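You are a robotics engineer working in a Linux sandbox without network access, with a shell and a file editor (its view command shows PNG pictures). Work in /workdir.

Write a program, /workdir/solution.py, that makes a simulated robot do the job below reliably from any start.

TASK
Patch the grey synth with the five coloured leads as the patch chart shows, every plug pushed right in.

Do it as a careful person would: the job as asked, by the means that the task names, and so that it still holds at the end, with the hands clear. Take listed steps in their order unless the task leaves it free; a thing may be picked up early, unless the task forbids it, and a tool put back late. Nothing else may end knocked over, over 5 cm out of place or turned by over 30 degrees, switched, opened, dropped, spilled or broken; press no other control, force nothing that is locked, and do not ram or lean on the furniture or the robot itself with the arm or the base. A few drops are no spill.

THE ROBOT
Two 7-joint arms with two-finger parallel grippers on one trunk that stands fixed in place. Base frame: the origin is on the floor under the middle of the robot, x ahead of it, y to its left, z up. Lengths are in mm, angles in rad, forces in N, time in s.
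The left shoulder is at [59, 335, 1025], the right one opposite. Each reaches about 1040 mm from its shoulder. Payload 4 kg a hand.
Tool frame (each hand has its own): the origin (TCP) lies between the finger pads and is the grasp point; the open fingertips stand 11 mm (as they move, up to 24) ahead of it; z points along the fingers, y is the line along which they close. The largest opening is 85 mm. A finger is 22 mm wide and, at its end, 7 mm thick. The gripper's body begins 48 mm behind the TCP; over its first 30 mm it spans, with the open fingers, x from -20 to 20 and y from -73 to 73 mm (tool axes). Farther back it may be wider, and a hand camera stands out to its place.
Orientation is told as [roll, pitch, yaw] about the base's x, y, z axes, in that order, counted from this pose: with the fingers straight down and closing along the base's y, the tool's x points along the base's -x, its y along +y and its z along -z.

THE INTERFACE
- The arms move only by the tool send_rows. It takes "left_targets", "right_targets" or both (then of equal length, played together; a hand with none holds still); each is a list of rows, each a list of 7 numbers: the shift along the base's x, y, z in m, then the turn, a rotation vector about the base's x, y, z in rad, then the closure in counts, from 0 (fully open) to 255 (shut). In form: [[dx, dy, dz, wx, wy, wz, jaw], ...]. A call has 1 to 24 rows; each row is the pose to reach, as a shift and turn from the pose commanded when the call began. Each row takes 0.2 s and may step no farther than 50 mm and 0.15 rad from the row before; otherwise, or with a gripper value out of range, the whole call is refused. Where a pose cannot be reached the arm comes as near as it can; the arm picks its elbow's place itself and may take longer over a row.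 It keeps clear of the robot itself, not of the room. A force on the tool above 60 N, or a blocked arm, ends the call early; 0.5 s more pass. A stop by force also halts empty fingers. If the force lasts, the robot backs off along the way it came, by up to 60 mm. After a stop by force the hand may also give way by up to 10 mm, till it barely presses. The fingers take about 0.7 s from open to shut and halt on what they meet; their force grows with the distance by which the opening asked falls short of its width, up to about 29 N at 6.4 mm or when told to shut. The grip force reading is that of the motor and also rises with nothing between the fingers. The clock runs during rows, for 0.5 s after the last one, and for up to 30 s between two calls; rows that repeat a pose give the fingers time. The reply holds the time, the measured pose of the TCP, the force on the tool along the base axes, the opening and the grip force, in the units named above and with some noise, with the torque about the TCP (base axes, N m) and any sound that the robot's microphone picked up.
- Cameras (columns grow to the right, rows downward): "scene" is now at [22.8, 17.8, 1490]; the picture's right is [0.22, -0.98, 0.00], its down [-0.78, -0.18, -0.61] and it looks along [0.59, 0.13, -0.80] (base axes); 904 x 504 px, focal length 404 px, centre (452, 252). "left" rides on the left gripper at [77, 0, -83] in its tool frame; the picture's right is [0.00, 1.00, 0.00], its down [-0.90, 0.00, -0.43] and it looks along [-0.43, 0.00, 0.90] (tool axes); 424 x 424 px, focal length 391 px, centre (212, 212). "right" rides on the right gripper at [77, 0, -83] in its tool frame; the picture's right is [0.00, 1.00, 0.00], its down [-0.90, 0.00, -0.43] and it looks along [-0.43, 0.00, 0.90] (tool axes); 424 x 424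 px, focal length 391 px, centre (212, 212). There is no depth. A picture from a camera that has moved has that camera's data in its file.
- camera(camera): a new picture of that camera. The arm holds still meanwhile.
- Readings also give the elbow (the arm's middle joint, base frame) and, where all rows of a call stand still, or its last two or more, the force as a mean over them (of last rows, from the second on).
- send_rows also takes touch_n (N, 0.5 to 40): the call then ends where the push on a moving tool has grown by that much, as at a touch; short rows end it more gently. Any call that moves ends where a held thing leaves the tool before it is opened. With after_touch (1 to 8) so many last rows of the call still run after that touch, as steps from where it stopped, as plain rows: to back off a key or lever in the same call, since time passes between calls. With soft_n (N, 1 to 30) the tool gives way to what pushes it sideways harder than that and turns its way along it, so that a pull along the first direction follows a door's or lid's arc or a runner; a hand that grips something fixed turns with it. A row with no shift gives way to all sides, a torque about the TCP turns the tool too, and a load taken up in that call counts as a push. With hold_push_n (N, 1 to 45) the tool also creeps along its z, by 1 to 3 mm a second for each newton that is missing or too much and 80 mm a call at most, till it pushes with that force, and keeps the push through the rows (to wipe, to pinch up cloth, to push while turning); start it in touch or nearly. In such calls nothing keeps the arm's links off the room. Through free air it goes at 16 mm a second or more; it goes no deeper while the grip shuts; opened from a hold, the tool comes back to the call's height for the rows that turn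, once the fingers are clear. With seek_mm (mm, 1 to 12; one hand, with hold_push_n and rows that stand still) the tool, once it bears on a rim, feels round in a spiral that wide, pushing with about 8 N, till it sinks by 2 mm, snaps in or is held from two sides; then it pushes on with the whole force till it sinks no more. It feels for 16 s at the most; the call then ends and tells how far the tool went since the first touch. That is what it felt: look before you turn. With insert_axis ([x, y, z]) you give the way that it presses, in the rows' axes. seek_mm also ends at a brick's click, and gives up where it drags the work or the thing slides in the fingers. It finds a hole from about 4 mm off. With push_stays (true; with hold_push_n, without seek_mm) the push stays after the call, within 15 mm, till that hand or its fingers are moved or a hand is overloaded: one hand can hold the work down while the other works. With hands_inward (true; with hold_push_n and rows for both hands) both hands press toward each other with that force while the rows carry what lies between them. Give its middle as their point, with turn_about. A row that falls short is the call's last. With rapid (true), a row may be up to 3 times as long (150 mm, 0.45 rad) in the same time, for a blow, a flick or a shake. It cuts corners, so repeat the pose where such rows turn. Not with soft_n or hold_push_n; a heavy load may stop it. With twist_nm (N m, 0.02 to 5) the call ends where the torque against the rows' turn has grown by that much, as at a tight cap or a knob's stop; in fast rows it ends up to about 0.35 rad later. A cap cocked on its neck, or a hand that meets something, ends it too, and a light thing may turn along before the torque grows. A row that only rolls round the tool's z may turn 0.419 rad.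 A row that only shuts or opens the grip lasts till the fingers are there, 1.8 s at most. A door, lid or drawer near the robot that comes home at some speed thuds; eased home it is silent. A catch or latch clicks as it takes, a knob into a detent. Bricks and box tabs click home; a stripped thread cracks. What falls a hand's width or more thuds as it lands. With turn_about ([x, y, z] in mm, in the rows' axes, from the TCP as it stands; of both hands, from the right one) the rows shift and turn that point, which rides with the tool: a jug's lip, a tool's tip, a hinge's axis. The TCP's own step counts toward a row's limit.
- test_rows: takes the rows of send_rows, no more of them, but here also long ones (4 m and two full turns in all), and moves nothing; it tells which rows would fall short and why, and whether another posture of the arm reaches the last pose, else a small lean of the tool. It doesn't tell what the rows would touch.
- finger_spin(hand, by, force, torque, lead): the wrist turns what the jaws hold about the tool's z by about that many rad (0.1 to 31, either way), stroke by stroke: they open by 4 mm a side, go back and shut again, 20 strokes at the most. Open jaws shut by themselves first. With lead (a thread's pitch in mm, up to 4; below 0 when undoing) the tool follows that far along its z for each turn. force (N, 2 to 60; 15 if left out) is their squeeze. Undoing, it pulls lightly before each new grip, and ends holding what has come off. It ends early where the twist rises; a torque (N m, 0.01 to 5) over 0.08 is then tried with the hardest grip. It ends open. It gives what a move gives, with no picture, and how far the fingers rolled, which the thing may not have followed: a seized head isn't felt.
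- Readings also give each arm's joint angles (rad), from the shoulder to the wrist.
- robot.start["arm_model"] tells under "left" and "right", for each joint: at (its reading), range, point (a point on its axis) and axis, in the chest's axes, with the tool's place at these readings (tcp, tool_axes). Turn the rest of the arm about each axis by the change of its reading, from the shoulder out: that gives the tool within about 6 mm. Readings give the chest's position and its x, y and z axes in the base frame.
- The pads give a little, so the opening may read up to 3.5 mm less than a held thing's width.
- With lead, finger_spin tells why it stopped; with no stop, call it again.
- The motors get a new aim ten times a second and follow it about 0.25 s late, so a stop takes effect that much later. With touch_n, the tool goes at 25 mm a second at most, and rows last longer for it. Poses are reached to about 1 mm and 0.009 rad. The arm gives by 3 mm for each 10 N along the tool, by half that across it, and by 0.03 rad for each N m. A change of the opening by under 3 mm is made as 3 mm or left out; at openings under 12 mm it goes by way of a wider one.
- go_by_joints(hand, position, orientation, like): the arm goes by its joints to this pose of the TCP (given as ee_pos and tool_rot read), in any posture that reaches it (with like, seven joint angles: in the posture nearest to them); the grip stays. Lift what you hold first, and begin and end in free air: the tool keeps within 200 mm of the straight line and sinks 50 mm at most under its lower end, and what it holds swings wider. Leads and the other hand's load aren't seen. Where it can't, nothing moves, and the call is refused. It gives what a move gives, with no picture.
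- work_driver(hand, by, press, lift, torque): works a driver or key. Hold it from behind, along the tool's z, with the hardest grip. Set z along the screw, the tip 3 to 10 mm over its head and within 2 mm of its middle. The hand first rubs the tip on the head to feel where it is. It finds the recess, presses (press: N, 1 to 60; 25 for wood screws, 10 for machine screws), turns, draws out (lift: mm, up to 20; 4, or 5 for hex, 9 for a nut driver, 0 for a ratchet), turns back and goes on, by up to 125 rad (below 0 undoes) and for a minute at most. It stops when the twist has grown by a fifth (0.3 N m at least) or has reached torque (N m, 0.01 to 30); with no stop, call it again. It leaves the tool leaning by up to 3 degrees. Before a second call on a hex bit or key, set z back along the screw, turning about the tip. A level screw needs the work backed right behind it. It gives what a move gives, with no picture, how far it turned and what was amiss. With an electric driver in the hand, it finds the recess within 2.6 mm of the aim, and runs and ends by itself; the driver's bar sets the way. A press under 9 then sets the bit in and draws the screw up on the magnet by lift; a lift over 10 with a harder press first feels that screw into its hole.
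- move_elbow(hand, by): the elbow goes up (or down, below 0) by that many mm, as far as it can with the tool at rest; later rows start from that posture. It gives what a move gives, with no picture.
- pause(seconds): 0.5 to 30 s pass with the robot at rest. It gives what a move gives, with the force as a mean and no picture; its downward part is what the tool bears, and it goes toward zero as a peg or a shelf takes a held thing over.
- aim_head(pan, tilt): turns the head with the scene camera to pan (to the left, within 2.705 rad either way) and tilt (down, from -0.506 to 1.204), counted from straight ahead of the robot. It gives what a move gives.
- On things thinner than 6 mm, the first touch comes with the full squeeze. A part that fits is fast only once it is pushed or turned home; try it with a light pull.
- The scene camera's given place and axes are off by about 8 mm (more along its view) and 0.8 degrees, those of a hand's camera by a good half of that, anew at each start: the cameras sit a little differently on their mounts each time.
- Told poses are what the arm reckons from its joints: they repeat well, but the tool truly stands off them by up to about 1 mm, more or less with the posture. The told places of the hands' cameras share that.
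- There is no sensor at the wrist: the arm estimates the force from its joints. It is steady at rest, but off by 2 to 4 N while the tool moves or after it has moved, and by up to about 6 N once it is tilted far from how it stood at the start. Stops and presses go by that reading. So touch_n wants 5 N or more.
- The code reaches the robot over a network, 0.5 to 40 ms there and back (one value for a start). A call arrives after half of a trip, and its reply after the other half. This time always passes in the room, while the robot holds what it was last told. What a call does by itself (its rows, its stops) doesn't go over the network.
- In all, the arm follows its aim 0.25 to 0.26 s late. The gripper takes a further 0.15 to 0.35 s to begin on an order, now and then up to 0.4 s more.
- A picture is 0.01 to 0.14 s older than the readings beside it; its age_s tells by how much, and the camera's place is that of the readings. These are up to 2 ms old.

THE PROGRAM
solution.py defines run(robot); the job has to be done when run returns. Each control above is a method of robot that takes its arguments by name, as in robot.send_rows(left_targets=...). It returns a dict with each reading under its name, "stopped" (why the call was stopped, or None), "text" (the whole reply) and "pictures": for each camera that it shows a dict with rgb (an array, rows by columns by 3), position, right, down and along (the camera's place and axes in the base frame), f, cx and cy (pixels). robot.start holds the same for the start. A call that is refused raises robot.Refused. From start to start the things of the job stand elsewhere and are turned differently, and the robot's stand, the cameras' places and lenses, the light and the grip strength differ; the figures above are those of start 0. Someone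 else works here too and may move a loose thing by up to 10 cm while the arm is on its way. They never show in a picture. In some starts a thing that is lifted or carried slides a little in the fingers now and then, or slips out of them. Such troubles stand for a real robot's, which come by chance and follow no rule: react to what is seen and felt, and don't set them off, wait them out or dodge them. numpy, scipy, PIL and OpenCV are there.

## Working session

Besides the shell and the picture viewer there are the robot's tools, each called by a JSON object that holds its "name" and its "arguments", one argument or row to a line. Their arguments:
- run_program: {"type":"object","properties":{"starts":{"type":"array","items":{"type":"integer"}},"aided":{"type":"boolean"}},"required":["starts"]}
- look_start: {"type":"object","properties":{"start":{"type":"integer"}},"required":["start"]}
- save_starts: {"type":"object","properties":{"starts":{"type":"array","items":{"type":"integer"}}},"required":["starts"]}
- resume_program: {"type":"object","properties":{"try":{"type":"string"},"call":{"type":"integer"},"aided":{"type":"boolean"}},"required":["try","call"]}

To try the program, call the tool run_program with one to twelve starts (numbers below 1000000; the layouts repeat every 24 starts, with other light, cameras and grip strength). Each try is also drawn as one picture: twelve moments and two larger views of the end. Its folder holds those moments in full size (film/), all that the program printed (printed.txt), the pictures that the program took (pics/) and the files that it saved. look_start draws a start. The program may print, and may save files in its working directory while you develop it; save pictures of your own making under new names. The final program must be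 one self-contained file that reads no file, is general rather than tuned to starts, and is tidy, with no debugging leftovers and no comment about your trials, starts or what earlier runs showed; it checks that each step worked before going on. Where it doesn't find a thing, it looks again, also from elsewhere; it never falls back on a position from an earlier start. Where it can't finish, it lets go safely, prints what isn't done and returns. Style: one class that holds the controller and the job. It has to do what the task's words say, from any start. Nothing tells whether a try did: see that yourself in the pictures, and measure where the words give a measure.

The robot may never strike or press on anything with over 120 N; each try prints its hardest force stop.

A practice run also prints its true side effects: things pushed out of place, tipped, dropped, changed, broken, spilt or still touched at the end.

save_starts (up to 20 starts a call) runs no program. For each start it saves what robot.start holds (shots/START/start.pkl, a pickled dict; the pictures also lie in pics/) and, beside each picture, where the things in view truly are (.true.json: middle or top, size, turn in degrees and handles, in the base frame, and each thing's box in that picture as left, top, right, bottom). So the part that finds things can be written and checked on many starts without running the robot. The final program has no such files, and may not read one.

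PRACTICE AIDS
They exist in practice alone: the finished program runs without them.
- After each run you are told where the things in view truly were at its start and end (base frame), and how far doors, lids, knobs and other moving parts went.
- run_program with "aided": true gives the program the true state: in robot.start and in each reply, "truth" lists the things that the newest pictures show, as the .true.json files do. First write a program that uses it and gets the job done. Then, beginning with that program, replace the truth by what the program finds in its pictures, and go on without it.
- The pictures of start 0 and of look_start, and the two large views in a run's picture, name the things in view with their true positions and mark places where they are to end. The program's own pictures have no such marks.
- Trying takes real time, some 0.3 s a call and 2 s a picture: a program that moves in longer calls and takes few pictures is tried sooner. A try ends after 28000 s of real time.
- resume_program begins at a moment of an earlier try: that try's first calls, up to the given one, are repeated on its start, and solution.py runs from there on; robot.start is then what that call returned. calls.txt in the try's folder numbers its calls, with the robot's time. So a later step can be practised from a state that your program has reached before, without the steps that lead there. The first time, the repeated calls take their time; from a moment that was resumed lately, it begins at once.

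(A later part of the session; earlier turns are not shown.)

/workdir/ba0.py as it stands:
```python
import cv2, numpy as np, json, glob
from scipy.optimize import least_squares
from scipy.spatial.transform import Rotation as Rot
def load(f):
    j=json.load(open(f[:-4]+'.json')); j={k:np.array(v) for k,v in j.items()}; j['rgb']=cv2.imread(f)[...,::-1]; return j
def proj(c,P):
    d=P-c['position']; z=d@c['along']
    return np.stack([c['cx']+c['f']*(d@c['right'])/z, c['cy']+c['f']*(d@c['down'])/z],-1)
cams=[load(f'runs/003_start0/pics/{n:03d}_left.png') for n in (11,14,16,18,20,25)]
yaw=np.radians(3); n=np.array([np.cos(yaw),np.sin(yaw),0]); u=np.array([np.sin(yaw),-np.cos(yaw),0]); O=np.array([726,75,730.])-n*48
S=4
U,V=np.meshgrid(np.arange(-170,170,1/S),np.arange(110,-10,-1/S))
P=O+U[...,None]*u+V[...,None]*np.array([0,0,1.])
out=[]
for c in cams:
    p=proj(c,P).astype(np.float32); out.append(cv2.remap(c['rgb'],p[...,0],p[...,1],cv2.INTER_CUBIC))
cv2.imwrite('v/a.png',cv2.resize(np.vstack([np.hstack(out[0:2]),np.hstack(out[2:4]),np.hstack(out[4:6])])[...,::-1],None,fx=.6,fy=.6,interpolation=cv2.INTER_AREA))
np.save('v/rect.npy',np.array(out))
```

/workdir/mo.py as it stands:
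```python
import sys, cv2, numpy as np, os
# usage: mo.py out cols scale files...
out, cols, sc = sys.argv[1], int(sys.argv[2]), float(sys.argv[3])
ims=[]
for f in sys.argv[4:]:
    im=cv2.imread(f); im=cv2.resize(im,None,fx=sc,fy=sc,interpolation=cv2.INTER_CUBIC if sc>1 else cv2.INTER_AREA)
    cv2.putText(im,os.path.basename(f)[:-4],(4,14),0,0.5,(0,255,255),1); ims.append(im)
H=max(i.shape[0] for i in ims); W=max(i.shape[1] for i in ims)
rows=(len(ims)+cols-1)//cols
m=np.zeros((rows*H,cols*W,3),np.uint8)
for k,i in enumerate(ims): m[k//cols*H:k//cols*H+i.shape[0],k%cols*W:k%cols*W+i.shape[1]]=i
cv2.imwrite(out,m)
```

```bash
cd /workdir; R=$(ls -d runs/* | tail -1); sed -e 's/ w12.0//' -e 's/\[\]$//' $R/log.txt | cut -c1-400; python3 mo.py v/a.png 5 0.85 $(ls $R/pics/*.png | grep -v scene | tail -n +3)
```

```text
down F[0.0, 0.4, 0.1] w25.2 el[ 336.  197. 1313.] j[-0.   0.2 -0.1]  ['the right forearm leant on something, up to 11 N', 'stops so far: 1, the hardest at 60 N']
shut F[0.2, 0.4, 0.3] el[ 336.  197. 1313.] j[-0.   0.2 -0.1]  ['the right forearm leant on something, up to 10 N', 'stops so far: 1, the hardest at 60 N']
0 0 half [ 0.6 -0.4  8.1] F[-8.6, 1.0, 1.9] el[ 320.  125. 1285.] j[-0.1  0.6 -0.5]  ['the right forearm leant on something, up to 10 N', 'stops so far: 1, the hardest at 60 N']
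    full [ 0.3 -2.6 11.4] F[-20.0, 2.6, 3.8] el[ 326.  127. 1280.] j[-0.1  0.6 -0.4]  ['the right forearm leant on something, up to 9 N', 'stops so far: 1, the hardest at 60 N']
    pull [ 0.2 -1.1  8.6] F[1.6, -1.2, -5.2] el[ 320.  125. 1285.] j[-0.1  0.5 -0.5]  ['the right forearm leant on something, up to 12 N', 'stops so far: 1, the hardest at 60 N']
    out [  0.4   0.1 -15.3] F[0.2, 0.7, -0.7] el[ 304.  121. 1297.] j[-0.1  0.5 -0.5]  ['the right forearm leant on something, up to 12 N', 'stops so far: 1, the hardest at 60 N']
0 1.5 half [ 0.  -1.1  9.2] F[-3.7, 0.5, -1.7] el[ 321.  126. 1284.] j[-0.1  0.6 -0.5]  ['the right forearm leant on something, up to 11 N', 'stops so far: 1, the hardest at 60 N']
    full [ 0.5 -1.1 15.9] F[-9.5, 1.4, 1.3] el[ 326.  127. 1280.] j[-0.1  0.6 -0.5]  ['the right forearm leant on something, up to 10 N', 'heard: snap', 'stops so far: 1, the hardest at 60 N']
    pull [ 0.1  1.  13.6] F[9.6, -1.0, -6.1] el[ 320.  126. 1285.] j[-0.1  0.5 -0.5]  ['the right forearm leant on something, up to 13 N', 'stops so far: 1, the hardest at 60 N']
    out [  0.    1.5 -15.1] F[1.2, 0.5, -0.5] el[ 304.  122. 1297.] j[-0.1  0.5 -0.5]  ['the right forearm leant on something, up to 14 N', 'heard: pop', 'stops so far: 1, the hardest at 60 N']
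0 -1.5 half [ 1.  -3.6  1.8] F[-15.8, 1.3, 3.6] w11.5 el[ 320.  125. 1285.] j[-0.1  0.6 -0.5]  ['the right forearm leant on something, up to 10 N', 'stops so far: 1, the hardest at 60 N']
    pull [ 0.9 -3.7  1.8] F[-8.3, 0.1, 1.2] w11.5 el[ 318.  125. 1286.] j[-0.1  0.5 -0.5]  ['the right forearm leant on something, up to 9 N', 'stops so far: 1, the hardest at 60 N']
    out [  0.2  -1.2 -14.5] F[1.3, 0.6, -0.3] w11.5 el[ 305.  121. 1296.] j[-0.1  0.5 -0.5]  ['the right forearm leant on something, up to 11 N', 'stops so far: 1, the hardest at 60 N']
1.5 0 half [0.4 0.5 9.2] F[-5.3, 2.8, 2.1] w11.5 el[ 320.  125. 1285.] j[-0.1  0.6 -0.5]  ['the right forearm leant on something, up to 10 N', 'stops so far: 1, the hardest at 60 N']
    full [ 0.4 -0.9 16.1] F[-10.6, 3.2, 2.5] w11.5 el[ 326.  126. 1280.] j[-0.1  0.6 -0.5]  ['the right forearm leant on something, up to 10 N', 'heard: snap', 'stops so far: 1, the hardest at 60 N']
    pull [ 0.3 -0.8  8.8] F[3.0, 2.5, -3.1] w11.5 el[ 319.  125. 1285.] j[-0.1  0.5 -0.5]  ['the right forearm leant on something, up to 12 N', 'stops so far: 1, the hardest at 60 N']
    out [  1.4   0.1 -15.3] F[0.2, 0.0, -0.9] w11.5 el[ 305.  121. 1296.] j[-0.1  0.5 -0.5]  ['the right forearm leant on something, up to 11 N', 'heard: pop', 'stops so far: 1, the hardest at 60 N']
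-1.5 0 half [ 0.4 -0.7  9.9] F[-5.0, -1.8, -1.1] w11.5 el[ 321.  127. 1285.] j[-0.1  0.5 -0.5]  ['the right forearm leant on something, up to 10 N', 'stops so far: 1, the hardest at 60 N']
    full [ 0.5 -0.9 16.1] F[-9.9, -0.2, 2.0] w11.5 el[ 326.  128. 1281.] j[-0.1  0.6 -0.5]  ['the right forearm leant on something, up to 10 N', 'heard: snap', 'stops so far: 1, the hardest at 60 N']
    pull [ 0.3 -0.1  9.1] F[2.0, -0.6, -1.9] w11.5 el[ 320.  127. 1286.] j[-0.1  0.5 -0.5]  ['the right forearm leant on something, up to 13 N', 'stops so far: 1, the hardest at 60 N']
    out [ -1.2   0.4 -14.7] F[0.2, 0.6, -0.7] w11.5 el[ 305.  123. 1297.] j[-0.1  0.5 -0.5]  ['the right forearm leant on something, up to 11 N', 'heard: pop', 'stops so far: 1, the hardest at 60 N']
0 2.5 half [ 0.1 -0.1  9.6] F[-2.8, 0.6, -2.7] w11.5 el[ 321.  127. 1285.] j[-0.1  0.6 -0.5]  ['the right forearm leant on something, up to 11 N', 'stops so far: 1, the hardest at 60 N']
    full [ 0.5 -0.1 16. ] F[-9.2, 1.7, -0.5] w11.5 el[ 326.  128. 1281.] j[-0.1  0.6 -0.5]  ['the right forearm leant on something, up to 10 N', 'heard: snap', 'stops so far: 1, the hardest at 60 N']
    pull [ 0.2  1.1 14.7] F[10.8, -1.0, -8.1] el[ 321.  127. 1285.] j[-0.1  0.5 -0.5]  ['the right forearm leant on something, up to 13 N', 'stops so far: 1, the hardest at 60 N']
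    out [ -0.3   2.8 -14.7] F[1.4, 0.7, -1.6] el[ 304.  123. 1298.] j[-0.1  0.5 -0.5]  ['the right forearm leant on something, up to 13 N', 'heard: pop', 'stops so far: 1, the hardest at 60 N']
0 -2.5 half [ 0.8 -4.   2.6] F[-13.7, 2.0, 2.2] w11.5 el[ 320.  126. 1285.] j[-0.1  0.6 -0.5]  ['the right forearm leant on something, up to 10 N', 'stops so far: 1, the hardest at 60 N']
    pull [ 0.9 -4.2  2.5] F[-8.3, 0.7, 0.0] w11.5 el[ 320.  126. 1286.] j[-0.1  0.5 -0.5]  ['the right forearm leant on something, up to 9 N', 'stops so far: 1, the hardest at 60 N']
    out [ -0.3  -2.4 -14.9] F[0.8, 1.0, -0.9] w11.5 el[ 306.  122. 1295.] j[-0.1  0.5 -0.5]  ['the right forearm leant on something, up to 11 N', 'stops so far: 1, the hardest at 60 N']
2.5 0 half [ 3.3 -2.2  2.4] F[-16.9, 2.4, 2.7] w11.5 el[ 320.  125. 1285.] j[-0.1  0.6 -0.5]  ['the right forearm leant on something, up to 10 N', 'stops so far: 1, the hardest at 60 N']
    pull [ 3.3 -2.2  2.5] F[-9.2, 0.8, -0.5] w11.5 el[ 319.  125. 1286.] j[-0.1  0.6 -0.5]  ['the right forearm leant on something, up to 10 N', 'stops so far: 1, the hardest at 60 N']
    out [  2.4   0.4 -14.9] F[0.8, 0.3, -1.1] w11.5 el[ 305.  122. 1296.] j[-0.1  0.5 -0.5]  ['the right forearm leant on something, up to 11 N', 'stops so far: 1, the hardest at 60 N']
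0 3.5 seek [ 0.3 -1.  11.6] F[0.2, 0.3, -1.1] w11.5 el[ 330.  130. 1278.] j[-0.1  0.7 -0.5] stopped in row 10 (left hand): it sank and bears again, or is held from two sides; the commanded pose is now the measured one ['the left tool went since the first touch: [10.3, -0.1, -2.3]', 'the right forearm leant on something, up to 10 N', 'stops so far: 1, the hardest at 60 N', 'stopped in row 10 (left 
    pull [0.1 0.9 8.7] F[2.9, -1.7, -5.0] w11.5 el[ 319.  127. 1287.] j[-0.1  0.5 -0.5]  ['the right forearm leant on something, up to 10 N', 'stops so far: 1, the hardest at 60 N']
    out [  0.4   3.4 -14.2] F[0.6, 1.1, 0.2] el[ 304.  123. 1298.] j[-0.1  0.5 -0.5]  ['the right forearm leant on something, up to 7 N', 'stops so far: 1, the hardest at 60 N']
-2 -3.5 seek [-6.4 -5.4  7.2] F[-9.3, 1.0, 1.2] w11.5 el[ 325.  133. 1286.] j[-0.1  0.5 -0.5]  ['the left tool went since the first touch: [4.0, 5.7, -1.0]', 'stops so far: 1, the hardest at 60 N'] 122.2
    pull [-5.8 -4.2  7.4] F[-9.9, 4.3, 1.8] w11.5 el[ 321.  127. 1285.] j[-0.1  0.5 -0.5]  ['stops so far: 1, the hardest at 60 N']
    out [-3.1 -0.4 -9. ] F[0.7, 1.3, 0.1] w11.5 el[ 307.  124. 1296.] j[-0.1  0.5 -0.5]  ['stops so far: 1, the hardest at 60 N']
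0 0 seek [-2.7  7.  16.8] F[-1.6, 2.0, -1.1] w11.5 el[ 349.  146. 1270.] j[-0.1  0.8 -0.4] stopped in row 10 (left hand): it sank and bears again, or is held from two sides; the commanded pose is now the measured one ['the left tool went since the first touch: [12.9, 2.1, 10.2]', 'stops so far: 1, the hardest at 60 N', 'stopped in row 10 (left hand): it sank and bears again, or is held from two si
    pull [-0.3  0.6  8.2] F[0.9, 1.2, 0.3] w11.5 el[ 319.  127. 1287.] j[-0.1  0.5 -0.5]  ['stops so far: 1, the hardest at 60 N']
    out [  0.7   0.1 -14.9] F[1.9, 1.1, -0.5] w11.5 el[ 305.  122. 1297.] j[-0.1  0.5 -0.5]  ['stops so far: 1, the hardest at 60 N']
push 20 [ 0.2 -1.3 14.5] F[-7.5, 1.7, 2.1] w11.5 el[ 326.  128. 1281.] j[-0.1  0.6 -0.5]  ['stops so far: 1, the hardest at 60 N']
push 23 [ 0.9 -1.  17.3] F[-7.8, 0.7, 3.0] w11.5 el[ 327.  129. 1280.] j[-0.1  0.6 -0.5]  ['stops so far: 1, the hardest at 60 N']
push 26 [ 1.  -1.2 17.3] F[-13.8, 1.8, 5.4] w11.5 el[ 328.  129. 1279.] j[-0.1  0.6 -0.5]  ['stops so far: 1, the hardest at 60 N']
push 29 [ 1.  -1.3 17.3] F[-17.0, 1.9, 5.6] w11.5 el[ 329.  129. 1279.] j[-0.1  0.6 -0.5]  ['stops so far: 1, the hardest at 60 N']
```

View /workdir/v/a.png

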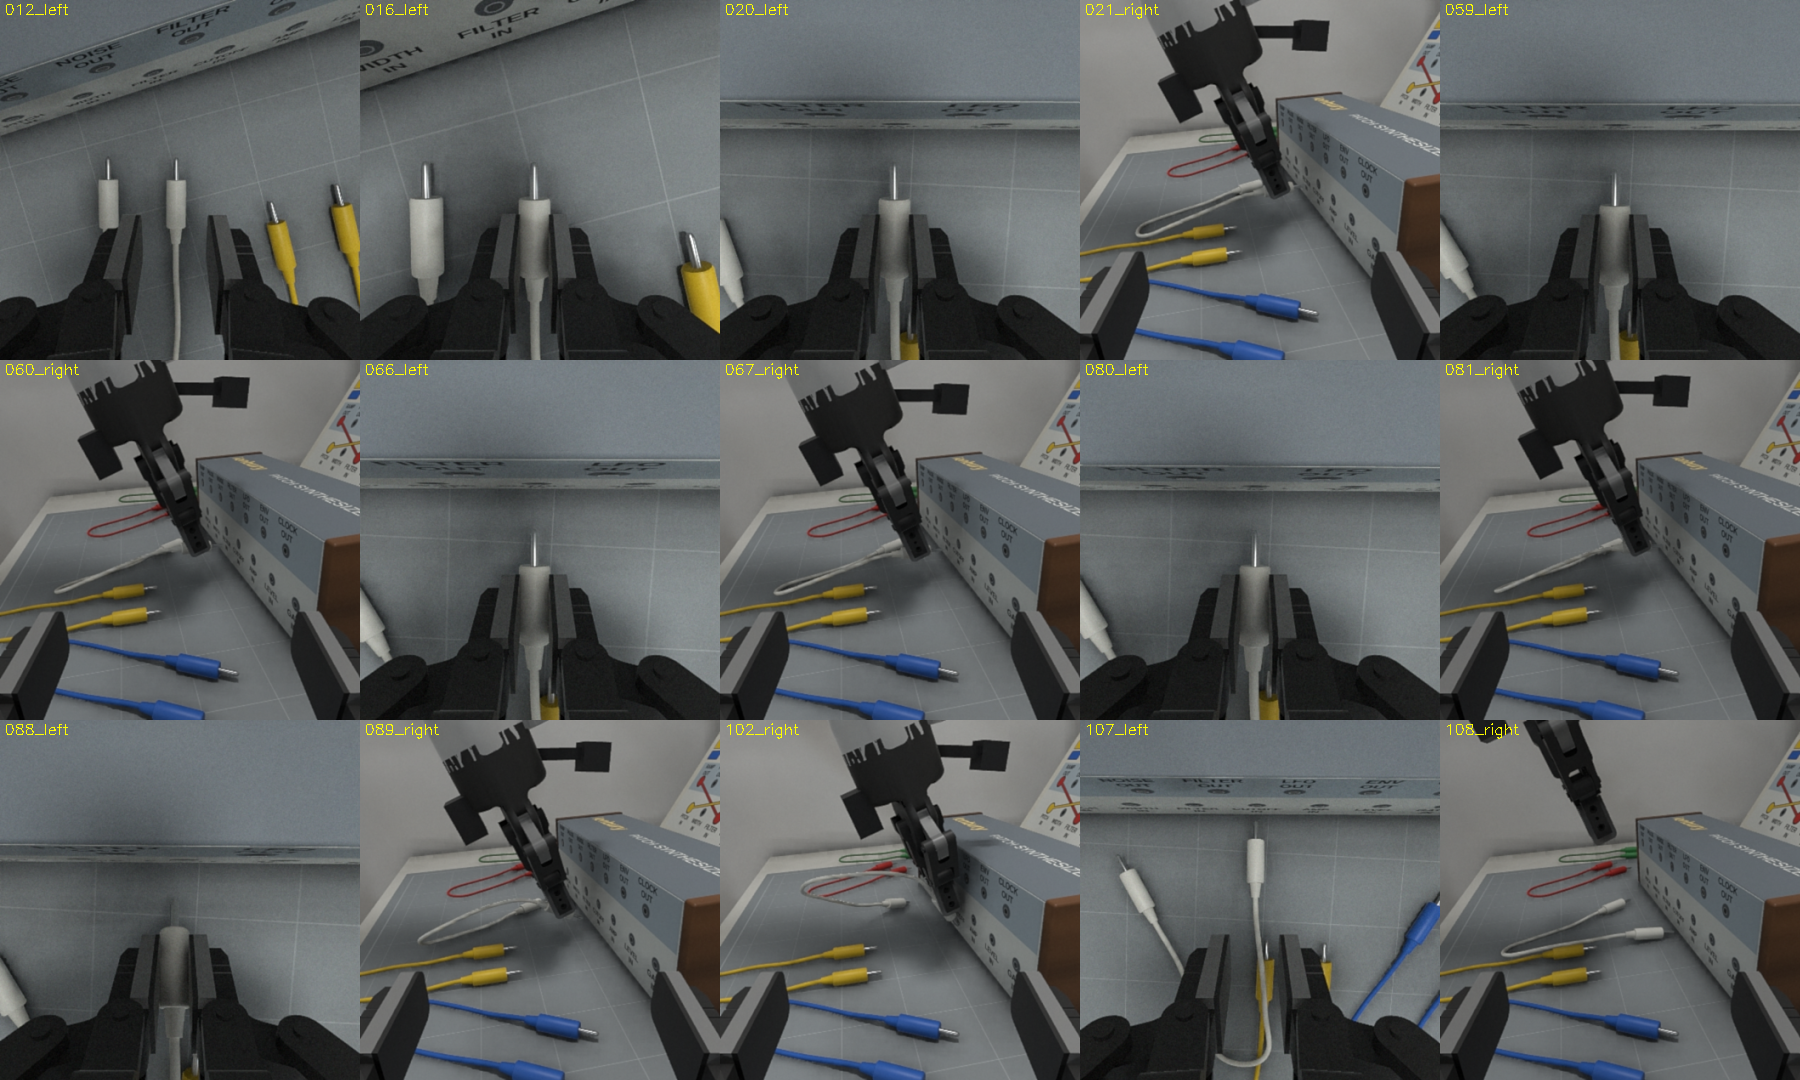

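```bash
cd /workdir && ls && cat base.py && cat syn.py && cat exp.py
```

```text
ba0.py
ba1.py
base.py
exp.py
mo.py
mont.py
pics
runs
shots
solution.py
start0
syn.py
t_syn.py
v
import numpy as np, cv2, pickle
from scipy.spatial.transform import Rotation as Rot
R0 = np.diag([-1.0, 1.0, -1.0])
def rpy2R(r): return Rot.from_euler('xyz', r).as_matrix() @ R0
def R2rpy(R): return Rot.from_matrix(R @ R0.T).as_euler('xyz')
def hand_R(yaw, tilt):
    """camera on top/far side; fingers lean toward heading yaw by tilt"""
    return (Rot.from_euler('z', yaw) * Rot.from_euler('y', -tilt) * Rot.from_euler('z', np.pi)).as_matrix() @ R0
class Base:
    def __init__(s, robot):
        s.r = robot; s.last = robot.start; s.cmd = {}; s.jaw = {'left': 0, 'right': 0}
        for h in ('left', 'right'): s.sync(h)
    def pose(s, h): return np.array(s.last[h + '_ee_pos'], float), rpy2R(s.last[h + '_tool_rot'])
    def sync(s, h): s.cmd[h] = s.pose(h)
    def rows(s, h, p, R, step=40., astep=0.13, jaw=None, n=None):
        p0, Ra = s.cmd[h]
        d = np.asarray(p, float) - p0; w = Rot.from_matrix(R @ Ra.T).as_rotvec()
        n = n or max(1, int(np.ceil(max(np.linalg.norm(d) / step, np.linalg.norm(w) / astep))))
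        return d, w, n
    def move(s, h, p, R=None, jaw=None, step=40., astep=0.13, hold=0, **kw):
        if R is None: R = s.cmd[h][1]
        if jaw is not None: s.jaw[h] = jaw
        d, w, n = s.rows(h, p, R, step, astep)
        done = 0
        while done < n:
            k = min(24 - hold, n - done)
            rows = [list(d / 1000 * (i + 1) / n) + list(w * (i + 1) / n) + [s.jaw[h]] for i in range(k)]
            rows += [rows[-1]] * hold
            s.last = s.r.send_rows(**{h + '_targets': rows}, **kw)
            p0, Ra = s.cmd[h]
            s.cmd[h] = (p0 + d * k / n, Rot.from_rotvec(w * k / n).as_matrix() @ Ra)
            done += k
            if s.last['stopped']:
                s.sync(h); break
        return s.last
    def cam(s, c):
        s.shot = s.r.camera(camera=c)
        return s.shot['pictures'][c]
def near_R(yaw, tilt):
    """camera on near side"""
    return (Rot.from_euler('z', yaw) * Rot.from_euler('y', -tilt)).as_matrix() @ R0
def hd(yaw): return np.array([np.cos(yaw), np.sin(yaw), 0.])
Z = np.array([0, 0, 1.])
def brief(r, h='left'):
    keep = [l for l in r['text'].split('\n') if not l.startswith(('right_' if h == 'left' else 'left_', 'chest', 'head', h + ' joints'))]
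    return ' | '.join(keep).replace(h + '_', '')
def look_R(along, up=Z):
    """tool axes for a camera that looks along the given direction"""
    a = np.array(along, float); a /= np.linalg.norm(a)
    r = np.cross(a, up); r /= np.linalg.norm(r); d = np.cross(a, r)
    C = np.array([[0, 1, 0], [-0.9026, 0, -0.4305], [-0.4305, 0, 0.9026]]).T
    return np.stack([r, d, a], 1) @ C.T
TABLE = 730.
def project(c, P):
    d = P - c['position']; z = d @ c['along']
    return np.stack([c['cx'] - .5 + c['f'] * (d @ c['right']) / z, c['cy'] - .5 + c['f'] * (d @ c['down']) / z], -1)
def balanced(rgb):
    im = rgb.astype(np.float32)
    g = im.mean(2); m = (g > 40) & (g < 235) & (im.max(2) - im.min(2) < 0.25 * g)
    ratio = np.median(im[m] / g[m][:, None], 0) if m.sum() > 500 else np.ones(3)
    return im / ratio.astype(np.float32)
def find_synth(c):
    im = cv2.GaussianBlur(balanced(c['rgb']), (0, 0), 0.7)
    r, g, b = im[..., 0], im[..., 1], im[..., 2]
    warm = (r - b) / (r + b + 20)
    brown = np.clip(warm / 0.2, 0, 1) * np.clip((r - g) / (r + g + 20) / 0.08, 0, 1)
    cool = np.clip(-warm / 0.06, -1, 1)
    cheek = [(s * 154, -d, 100) for s in (-1, 1) for d in np.linspace(5, 90, 7)] + [(s * 154, 1, h) for s in (-1, 1) for h in np.linspace(10, 90, 7)]
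    beside = [(s * 140, d, h) for s in (-1, 1) for d, h in [(-15, 97), (-45, 97), (-80, 97), (0, 80), (0, 50), (0, 20)]]
    lid = [(u, -d, 97) for u in np.linspace(-135, 135, 10) for d in (8, 30, 88)]
    def score(X, Y, A):
        tot = 0
        for pts, img, w in ((cheek, brown, 1), (beside, brown, -.7), (lid, cool, .4)):
            U, D, H = np.array(pts, float).T[:, :, None]
            s, k = np.sin(A), np.cos(A)
            P = np.stack([X + U * s - D * k, Y - U * k - D * s, TABLE + H + 0 * X], -1)
            p = project(c, P).astype(np.float32)
            v = np.concatenate([cv2.remap(img, q[..., 0], q[..., 1], cv2.INTER_LINEAR) for q in np.array_split(p, len(X) // 30000 + 1, 1)], 1)
            tot = tot + w * v.mean(0)
        return tot
    X, Y, A = [a.ravel() for a in np.meshgrid(np.arange(480, 880, 10.), np.arange(-200, 520, 5.), np.radians(np.arange(-40, 41, 4.)))]
    k = score(X, Y, A).argmax()
    X, Y, A = [a.ravel() for a in np.meshgrid(X[k] + np.arange(-16, 17, 2.), Y[k] + np.arange(-8, 9, 1.), A[k] + np.radians(np.arange(-6, 6.1, .5)))]
    s = score(X, Y, A); k = s.argmax()
    return np.array([X[k], Y[k], TABLE]), A[k], s[k]
def run(robot):
    b = Base(robot); L = 'left'; out = open('log.txt', 'w')
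    def P(*a): print(*a, file=out, flush=True)
    def S(r): return 'F%s w%s el%s j%s %s %s' % (r['left_wrist_force'], r['left_grip_width'], np.round(r['left_elbow']), np.round(r['left_joint angles'][4:], 1), r['stopped'] or '', [l for l in r['text'].split('\n') if not l.startswith(('left', 'right', 'time', 'chest', 'head'))])
    b.move('right', [400, -330, 1100])
    p, R = b.cmd['right']
    b.move('right', p, Rot.from_euler('z', -1.6).as_matrix() @ R)
    b.move('right', p, hand_R(0, 0))
    Ro = look_R([0.1, 1, -0.35]); po = np.array([590, -230, 880]) - Ro @ [77, 0, -83]
    b.move('right', po, Ro)
    p, R = b.cmd['left']
    b.move(L, p, Rot.from_euler('z', 1.6).as_matrix() @ R)
    b.move(L, p, hand_R(0, 0))
    syaw = 0.047; n = hd(syaw); u = np.cross(n, Z); O = np.array([678, 73.2, 802.5])
    tilt = np.radians(20)
    def jack(row, i): return O + u * ((i - 3.25) * 38 + row * 19) - Z * row * 35
    def pick(c, yaw):
        h = hd(yaw); R = hand_R(yaw, tilt); c = np.array(c, float)
        low = 23.5 * np.cos(tilt) + 11 * np.sin(tilt); fore = 23.5 * np.sin(tilt) + 11 * np.cos(tilt)
        tcp = c + h * (13 - 4 - fore); tcp[2] = 730 + low + 0.8
        b.move(L, [*b.cmd[L][0][:2], 880])
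        b.move(L, tcp + Z * 80, R, jaw=180, hold=1); b.cam(L)
        P('down', S(b.move(L, tcp, step=20, hold=2)))
        P('shut', S(b.move(L, tcp, jaw=255, hold=3))); b.cam(L)
        return R.T @ (c + 27 * h - tcp)
    def goto(tip, p, yaw, roll=0, **kw):
        R = Rot.from_rotvec(hd(yaw) * roll).as_matrix() @ hand_R(yaw, tilt)
        return b.move(L, np.array(p) - R @ tip, R, **kw)
    def where(tip, J):
        p, R = b.pose(L); d = p + R @ tip - J; return np.round([d @ u, d[2], d @ n], 1)
    tip = pick([605, 109, 736], np.radians(-15))
    J = jack(1, 3)
    goto(tip, [620, 102, 790], 0, step=15)
    goto(tip, J - n * 15, syaw, step=15, hold=2); b.cam(L); b.cam('right')
    for du, dz, mode in [(0, 0, 'p'), (0, 1.5, 'p'), (0, -1.5, 'p'), (1.5, 0, 'p'), (-1.5, 0, 'p'), (0, 2.5, 'p'), (0, -2.5, 'p'), (2.5, 0, 'p'), (0, 3.5, 's'), (-2, -3.5, 's'), (0, 0, 's')]:
        o = u * du + Z * dz
        goto(tip, J + o - n * 4, syaw, step=10, hold=1)
        if mode == 'p':
            r = goto(tip, J + o + n * 12, syaw, step=3, hold=2); P(du, dz, 'half', where(tip, J), S(r))
            if where(tip, J)[2] > 4:
                r = goto(tip, J + o + n * 22, syaw, step=3, hold=2); P('    full', where(tip, J), S(r))
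        else:
            r = goto(tip, J + o + n * 1, syaw, step=3, hold=1)
            r = b.last = robot.send_rows(left_targets=[[0, 0, 0, 0, 0, 0, 255]] * 10, hold_push_n=14, seek_mm=5, insert_axis=list(n)); b.sync(L)
            P(du, dz, 'seek', where(tip, J), S(r), r['time_s'])
        r = goto(tip, J + o + n * 8, syaw, step=4, hold=2); P('    pull', where(tip, J), S(r))
        r = goto(tip, J + o - n * 15, syaw, step=4, hold=1); P('    out', where(tip, J), S(r))
        if dz > 2 or dz < -2: b.cam(L); b.cam('right')
    goto(tip, J - n * 4, syaw, step=10, hold=1)
    for k in (20, 23, 26, 29):
        r = goto(tip, J + n * k, syaw, step=3, hold=3); P('push', k, where(tip, J), S(r))
    b.cam('right')
    goto(tip, J + n * 16, syaw, step=3, hold=1)
    b.move(L, b.cmd[L][0], jaw=200, hold=4)
    b.move(L, b.cmd[L][0] + Z * 80 - n * 60); b.cam(L); b.cam('right')
```

```bash
cd /workdir && cat ba1.py && cat mo.py && ls runs && ls runs/007_start8 runs/007_start8/pics && python3 -c "
import pickle
s=pickle.load(open('shots/0/start.pkl','rb'))
print(s.keys())
print(s['arm_model'])
" && cat shots/0/pics/*scene*.true.json | head -c 3000
```

```text
exec(open('ba0.py').read().split("out=[]")[0])
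def ring_centre(c,P0,u):
    S=5;h=11
    g=np.arange(-h,h+1e-6,1/S); U,V=np.meshgrid(g,-g)
    p=proj(c,P0+U[...,None]*u+V[...,None]*np.array([0,0,1.])).astype(np.float32)
    if p.min()<2 or p.max()>421: return None
    im=cv2.remap(cv2.cvtColor(np.ascontiguousarray(c['rgb']),cv2.COLOR_RGB2GRAY).astype(np.float32),p[...,0],p[...,1],cv2.INTER_LINEAR)
    t=np.arange(-7,7+1e-6,1/S); r=np.hypot(*np.meshgrid(t,t)); T=np.clip((r-5.5)/0.8+.5,0,1).astype(np.float32)
    m=cv2.matchTemplate(im,T,cv2.TM_CCOEFF_NORMED); y,x=np.unravel_index(m.argmax(),m.shape)
    if m.max()<.75 or min(x,y)==0 or max(x,y)==len(m)-1: return None
    dx=.5*(m[y,x-1]-m[y,x+1])/(m[y,x-1]-2*m[y,x]+m[y,x+1]); dy=.5*(m[y-1,x]-m[y+1,x])/(m[y-1,x]-2*m[y,x]+m[y+1,x])
    du=(x+dx)/S-(h-7); dv=-((y+dy)/S-(h-7))
    return proj(c,P0+du*u+np.array([0,0,dv])),m.max()
obs=[]
for k,c in enumerate(cams):
    for row in (0,1):
        for i in range(7):
            P0=O+u*(-125+38*i+19*row)+np.array([0,0,75-35*row])
            r=ring_centre(c,P0,u)
            if r: obs.append((k,row,i,r[0]))
print(len(obs))
def res(x,free):
    out=[]
    yaw=x[3]; uu=np.array([np.sin(yaw),-np.cos(yaw),0])
    for k,row,i,p in obs:
        c=cams[k]; A=np.stack([c['right'],c['down'],c['along']],1)
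        P=x[:3]+uu*((i-3.25)*x[4]+row*x[5])+np.array([0,0,-row*x[6]])
        q=Rot.from_rotvec(x[10:13]).as_matrix().T@(A.T@(P-c['position'])-x[7:10])
        m=q[:2]/q[2]; m=m*(1+x[14]*(m@m))
        out.append(m*c['f']*(1+x[13])+[c['cx']-.5,c['cy']-.5]-p)
    pri=[x[7:10]/4*.3,x[10:13]/.008*.3,[x[13]/(.02 if free else 1e-5)*.3,x[14]/(.1 if free else 1e-5)*.3]]
    return np.concatenate(out+pri)
for free in (0,1):
    x0=np.r_[O+[0,0,75],yaw,38,19,35,np.zeros(8)]
    s=least_squares(res,x0,args=(free,)); np.set_printoptions(precision=4,suppress=True)
    print(s.x, np.sqrt(np.mean(s.fun[:-8]**2))); print(np.sqrt(np.diag(np.linalg.inv(s.jac.T@s.jac)))*.3)
    r=s.fun[:-8].reshape(-1,2)
    for k in range(6): print(k, r[[o[0]==k for o in obs]].mean(0), r[[o[0]==k for o in obs]].std(0))
import sys, cv2, numpy as np, os
# usage: mo.py out cols scale files...
out, cols, sc = sys.argv[1], int(sys.argv[2]), float(sys.argv[3])
ims=[]
for f in sys.argv[4:]:
    im=cv2.imread(f); im=cv2.resize(im,None,fx=sc,fy=sc,interpolation=cv2.INTER_CUBIC if sc>1 else cv2.INTER_AREA)
    cv2.putText(im,os.path.basename(f)[:-4],(4,14),0,0.5,(0,255,255),1); ims.append(im)
H=max(i.shape[0] for i in ims); W=max(i.shape[1] for i in ims)
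rows=(len(ims)+cols-1)//cols
m=np.zeros((rows*H,cols*W,3),np.uint8)
for k,i in enumerate(ims): m[k//cols*H:k//cols*H+i.shape[0],k%cols*W:k%cols*W+i.shape[1]]=i
cv2.imwrite(out,m)
003_start0
004_start0
005_start0
006_start1
006_start12
007_start10
007_start12
007_start13
007_start15
007_start16
007_start21
007_start23
007_start8
008_start0
runs/007_start8:
calls.txt
film
film.png
pics
printed.txt
solution.py
survey.pkl

runs/007_start8/pics:
000_left.json
000_left.png
000_right.json
000_right.png
000_scene.json
000_scene.png
005_scene.json
005_scene.png
007_left.json
007_left.png
009_left.json
009_left.png
012_left.json
012_left.png
014_left.json
014_left.png
017_left.json
017_left.png
019_left.json
019_left.png
022_left.json
022_left.png
dict_keys(['stopped', 'text', 'time_s', 'left_ee_pos', 'left_tool_rot', 'left_wrist_force', 'left_torque', 'left_grip_width', 'left_gripper_force', 'left_joint angles', 'left_elbow', 'right_ee_pos', 'right_tool_rot', 'right_wrist_force', 'right_torque', 'right_grip_width', 'right_gripper_force', 'right_joint angles', 'right_elbow', 'chest position', 'chest axes', 'head pan, tilt', 'pictures', 'arm_model'])
{'left': {'at': [-0.13771, 0.30456, -0.3817, 1.5694, 0.11676, 1.28945, 2.88084], 'range': [[-3.05433, 3.05433], [-2.19911, 2.19911], [-3.05433, 3.05433], [0.03491, 2.53073], [-3.05433, 3.05433], [-2.04204, 2.04204], [-3.05433, 3.05433]], 'point': [[60.0, 330.0, -128.4], [59.3, 335.3, 0.0], [120.9, 350.3, 200.7], [181.9, 352.8, 402.1], [374.0, 295.1, 345.1], [472.3, 268.7, 315.8], [472.4, 268.5, 148.3]], 'axis': [[0.0, 0.0, -1.0], [-0.1373, 0.9905, 0.0], [0.297, 0.0412, 0.954], [0.2246, 0.968, -0.1117], [0.9285, -0.2474, -0.2769], [0.2575, 0.9663, 0.0003], [0.0008, 0.0, -1.0]], 'slides': [False, False, False, False, False, False, False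], 'tcp': [472.6, 268.5, 6.3], 'tool_axes': [[-1.0, -0.0003, -0.0008], [-0.0003, 1.0, 0.0], [0.0008, 0.0, -1.0]]}, 'right': {'at': [0.69953, 0.2536, -0.03822, 1.33238, 0.00873, 1.55491, 2.40541], 'range': [[-3.05433, 3.05433], [-2.19911, 2.19911], [-3.05433, 3.05433], [0.03491, 2.53073], [-3.05433, 3.05433], [-2.04204, 2.04204], [-3.05433, 3.05433]], 'point': [[60.0, -330.0, -128.4], [63.5, -334.1, 0.0], [108.0, -305.0, 203.6], [144.1, -266.3, 407.4], [294.2, -121.6, 404.3], [372.5, -50.3, 402.7], [372.4, -50.0, 235.2]], 'axis': [[0.0, 0.0, 1.0], [-0.6438, 0.7652, 0.0], [-0.192, -0.1616, -0.968], [-0.6716, 0.7409, 0.0096], [-0.7407, -0.6717, 0.0151], [-0.6717, 0.7408, 0.0008], [-0.0001, -0.0012, 1.0]], 'slides': [False, False, False, False, False, False, False], 'tcp': [372.5, -49.8, 93.2], 'tool_axes': [[-1.0, -0.0004, -0.0001], [-0.0004, 1.0, 0.0012], [0.0001, 0.0012, -1.0]]}}
{"time_s": 0.0, "things": [{"name": "green patch lead", "centre": [604.0, 402.0, 733.0], "corners": [[552.0, 394.0, 732.0], [667.0, 370.0, 736.0], [673.0, 412.0, 736.0], [559.0, 428.0, 732.0]], "top_z": 736.0, "box": [341, 207, 378, 247]}, {"name": "green plug", "centre": [698.0, 408.0, 736.0], "size": [12.0, 12.0, 54.0], "yaw": -99.0, "tilt": 90, "foot_top_z": [730.0, 742.0], "box": [363, 193, 374, 208]}, {"name": "green plug", "centre": [692.0, 366.0, 736.0], "size": [12.0, 12.0, 54.0], "yaw": -99.0, "tilt": 90, "foot_top_z": [730.0, 742.0], "box": [377, 198, 388, 213]}, {"name": "red patch lead", "centre": [557.0, 262.0, 733.0], "corners": [[504.0, 253.0, 732.0], [517.0, 224.0, 732.0], [626.0, 273.0, 736.0], [607.0, 311.0, 736.0]], "top_z": 736.0, "box": [393, 230, 420, 275]}, {"name": "red plug", "centre": [629.0, 322.0, 736.0], "size": [12.0, 12.0, 54.0], "yaw": -63.0, "tilt": 90, "foot_top_z":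 [730.0, 742.0], "box": [389, 217, 395, 234]}, {"name": "red plug", "centre": [648.0, 284.0, 736.0], "size": [12.0, 12.0, 54.0], "yaw": -63.0, "tilt": 90, "foot_top_z": [730.0, 742.0], "box": [405, 214, 412, 231]}, {"name": "white patch lead", "centre": [522.0, 154.0, 733.0], "corners": [[469.0, 153.0, 732.0], [581.0, 115.0, 736.0], [592.0, 156.0, 736.0], [480.0, 185.0, 732.0]], "top_z": 736.0, "box": [429, 249, 470, 295]}, {"name": "white plug", "centre": [616.0, 149.0, 736.0], "size": [12.0, 12.0, 54.0], "yaw": -105.0, "tilt": 90, "foot_top_z": [730.0, 742.0], "box": [452, 234, 464, 250]}, {"name": "white plug", "centre": [605.0, 109.0, 736.0], "size": [12.0, 12.0, 54.0], "yaw": -105.0, "tilt": 90, "foot_top_z": [730.0, 742.0], "box": [468, 240, 479, 256]}, {"name": "yellow patch lead", "centre": [470.0, 30.0, 733.0], "corners": [[415.0, 43.0, 732.0], [417.0, 13.0, 732.0], [537.0, 10.0, 736.0], [537.0, 52.0, 736.0]], "top_z": 736.0, "box": [485, 276, 512, 330]}, {"name": "yellow plug", "centre": [562.0, 52.0, 736.0], "size": [12.0, 12.0, 54.0], "yaw": -90.0, "tilt": 90, "foot_top_z": [730.0, 742.0], "box": [491, 257, 498, 276]}, {"name": "yellow plug", "centre": [562.0, 10.0, 736.0], "size": [12.0, 12.0, 54.0], "yaw": -90.0, "tilt": 90, "foot_top_z": [730.0, 742.0], "box": [510, 260, 516, 280]}, {"name": "blue patch lead", "centre": [518.0, -37.0, 733.0], "corners": [[463.0, -26.0, 732.0], [567.0, -87.0, 736.0], [587.0, -50.0, 736.0], [481.0, 0.0, 732.0]], "top_z": 736.0, "box": [511, 266, 556, 312]}, {"name": "blue plug", "centre": [609.0, -62.0, 736.0], "size": [12.0, 12.0, 54.0], "yaw": -119.0, "tilt": 90, "foot_top_z": [730.0, 742.0], "box": [539, 252, 553, 268]}, {"name": "blue plug", "centre": [589.0, -99.0, 736.0], "size": [12.0, 12.0, 54.0], "yaw": -119.0, "tilt":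 90, "foot_top_z": [730.0, 742.0], "box": [555, 262, 569, 278]}, {"name": "patch synth", "centre": [726.0, 75.0, 780.0], "size": [316.0, 99.0, 100.0], "yaw": -87.0, "tilt": 0, "foot_top_z": [730.0, 830.0], "box": [430, 165, 567, 236]}]}
```

View /workdir/start0/pics/000_scene.png

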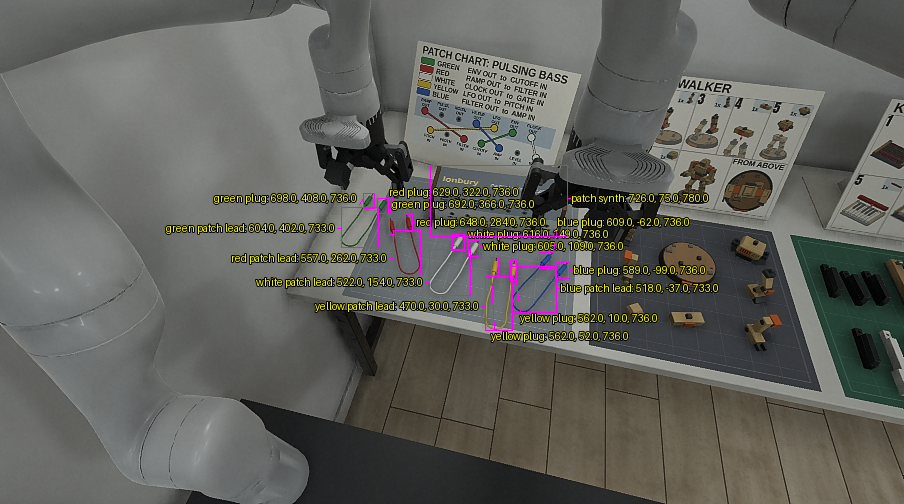

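```bash
cd /workdir && ls runs/008_start0/pics runs/003_start0/pics && python3 mo.py v/a.png 4 0.9 runs/007_start8/pics/0{07,09,12,14,17,19,22}_left.png && ls v
```

```text
runs/003_start0/pics:
000_left.json
000_left.png
000_right.json
000_right.png
000_scene.json
000_scene.png
004_scene.json
004_scene.png
011_left.json
011_left.png
012_scene.json
012_scene.png
014_left.json
014_left.png
016_left.json
016_left.png
018_left.json
018_left.png
020_left.json
020_left.png
023_left.json
023_left.png
025_left.json
025_left.png
026_scene.json
026_scene.png

runs/008_start0/pics:
000_left.json
000_left.png
000_right.json
000_right.png
000_scene.json
000_scene.png
012_left.json
012_left.png
016_left.json
016_left.png
020_left.json
020_left.png
021_right.json
021_right.png
059_left.json
059_left.png
060_right.json
060_right.png
066_left.json
066_left.png
067_right.json
067_right.png
080_left.json
080_left.png
081_right.json
081_right.png
088_left.json
088_left.png
089_right.json
089_right.png
102_right.json
102_right.png
107_left.json
107_left.png
108_right.json
108_right.png
a.png
m0.png
m1.png
m2.png
m3.png
rect.npy
```

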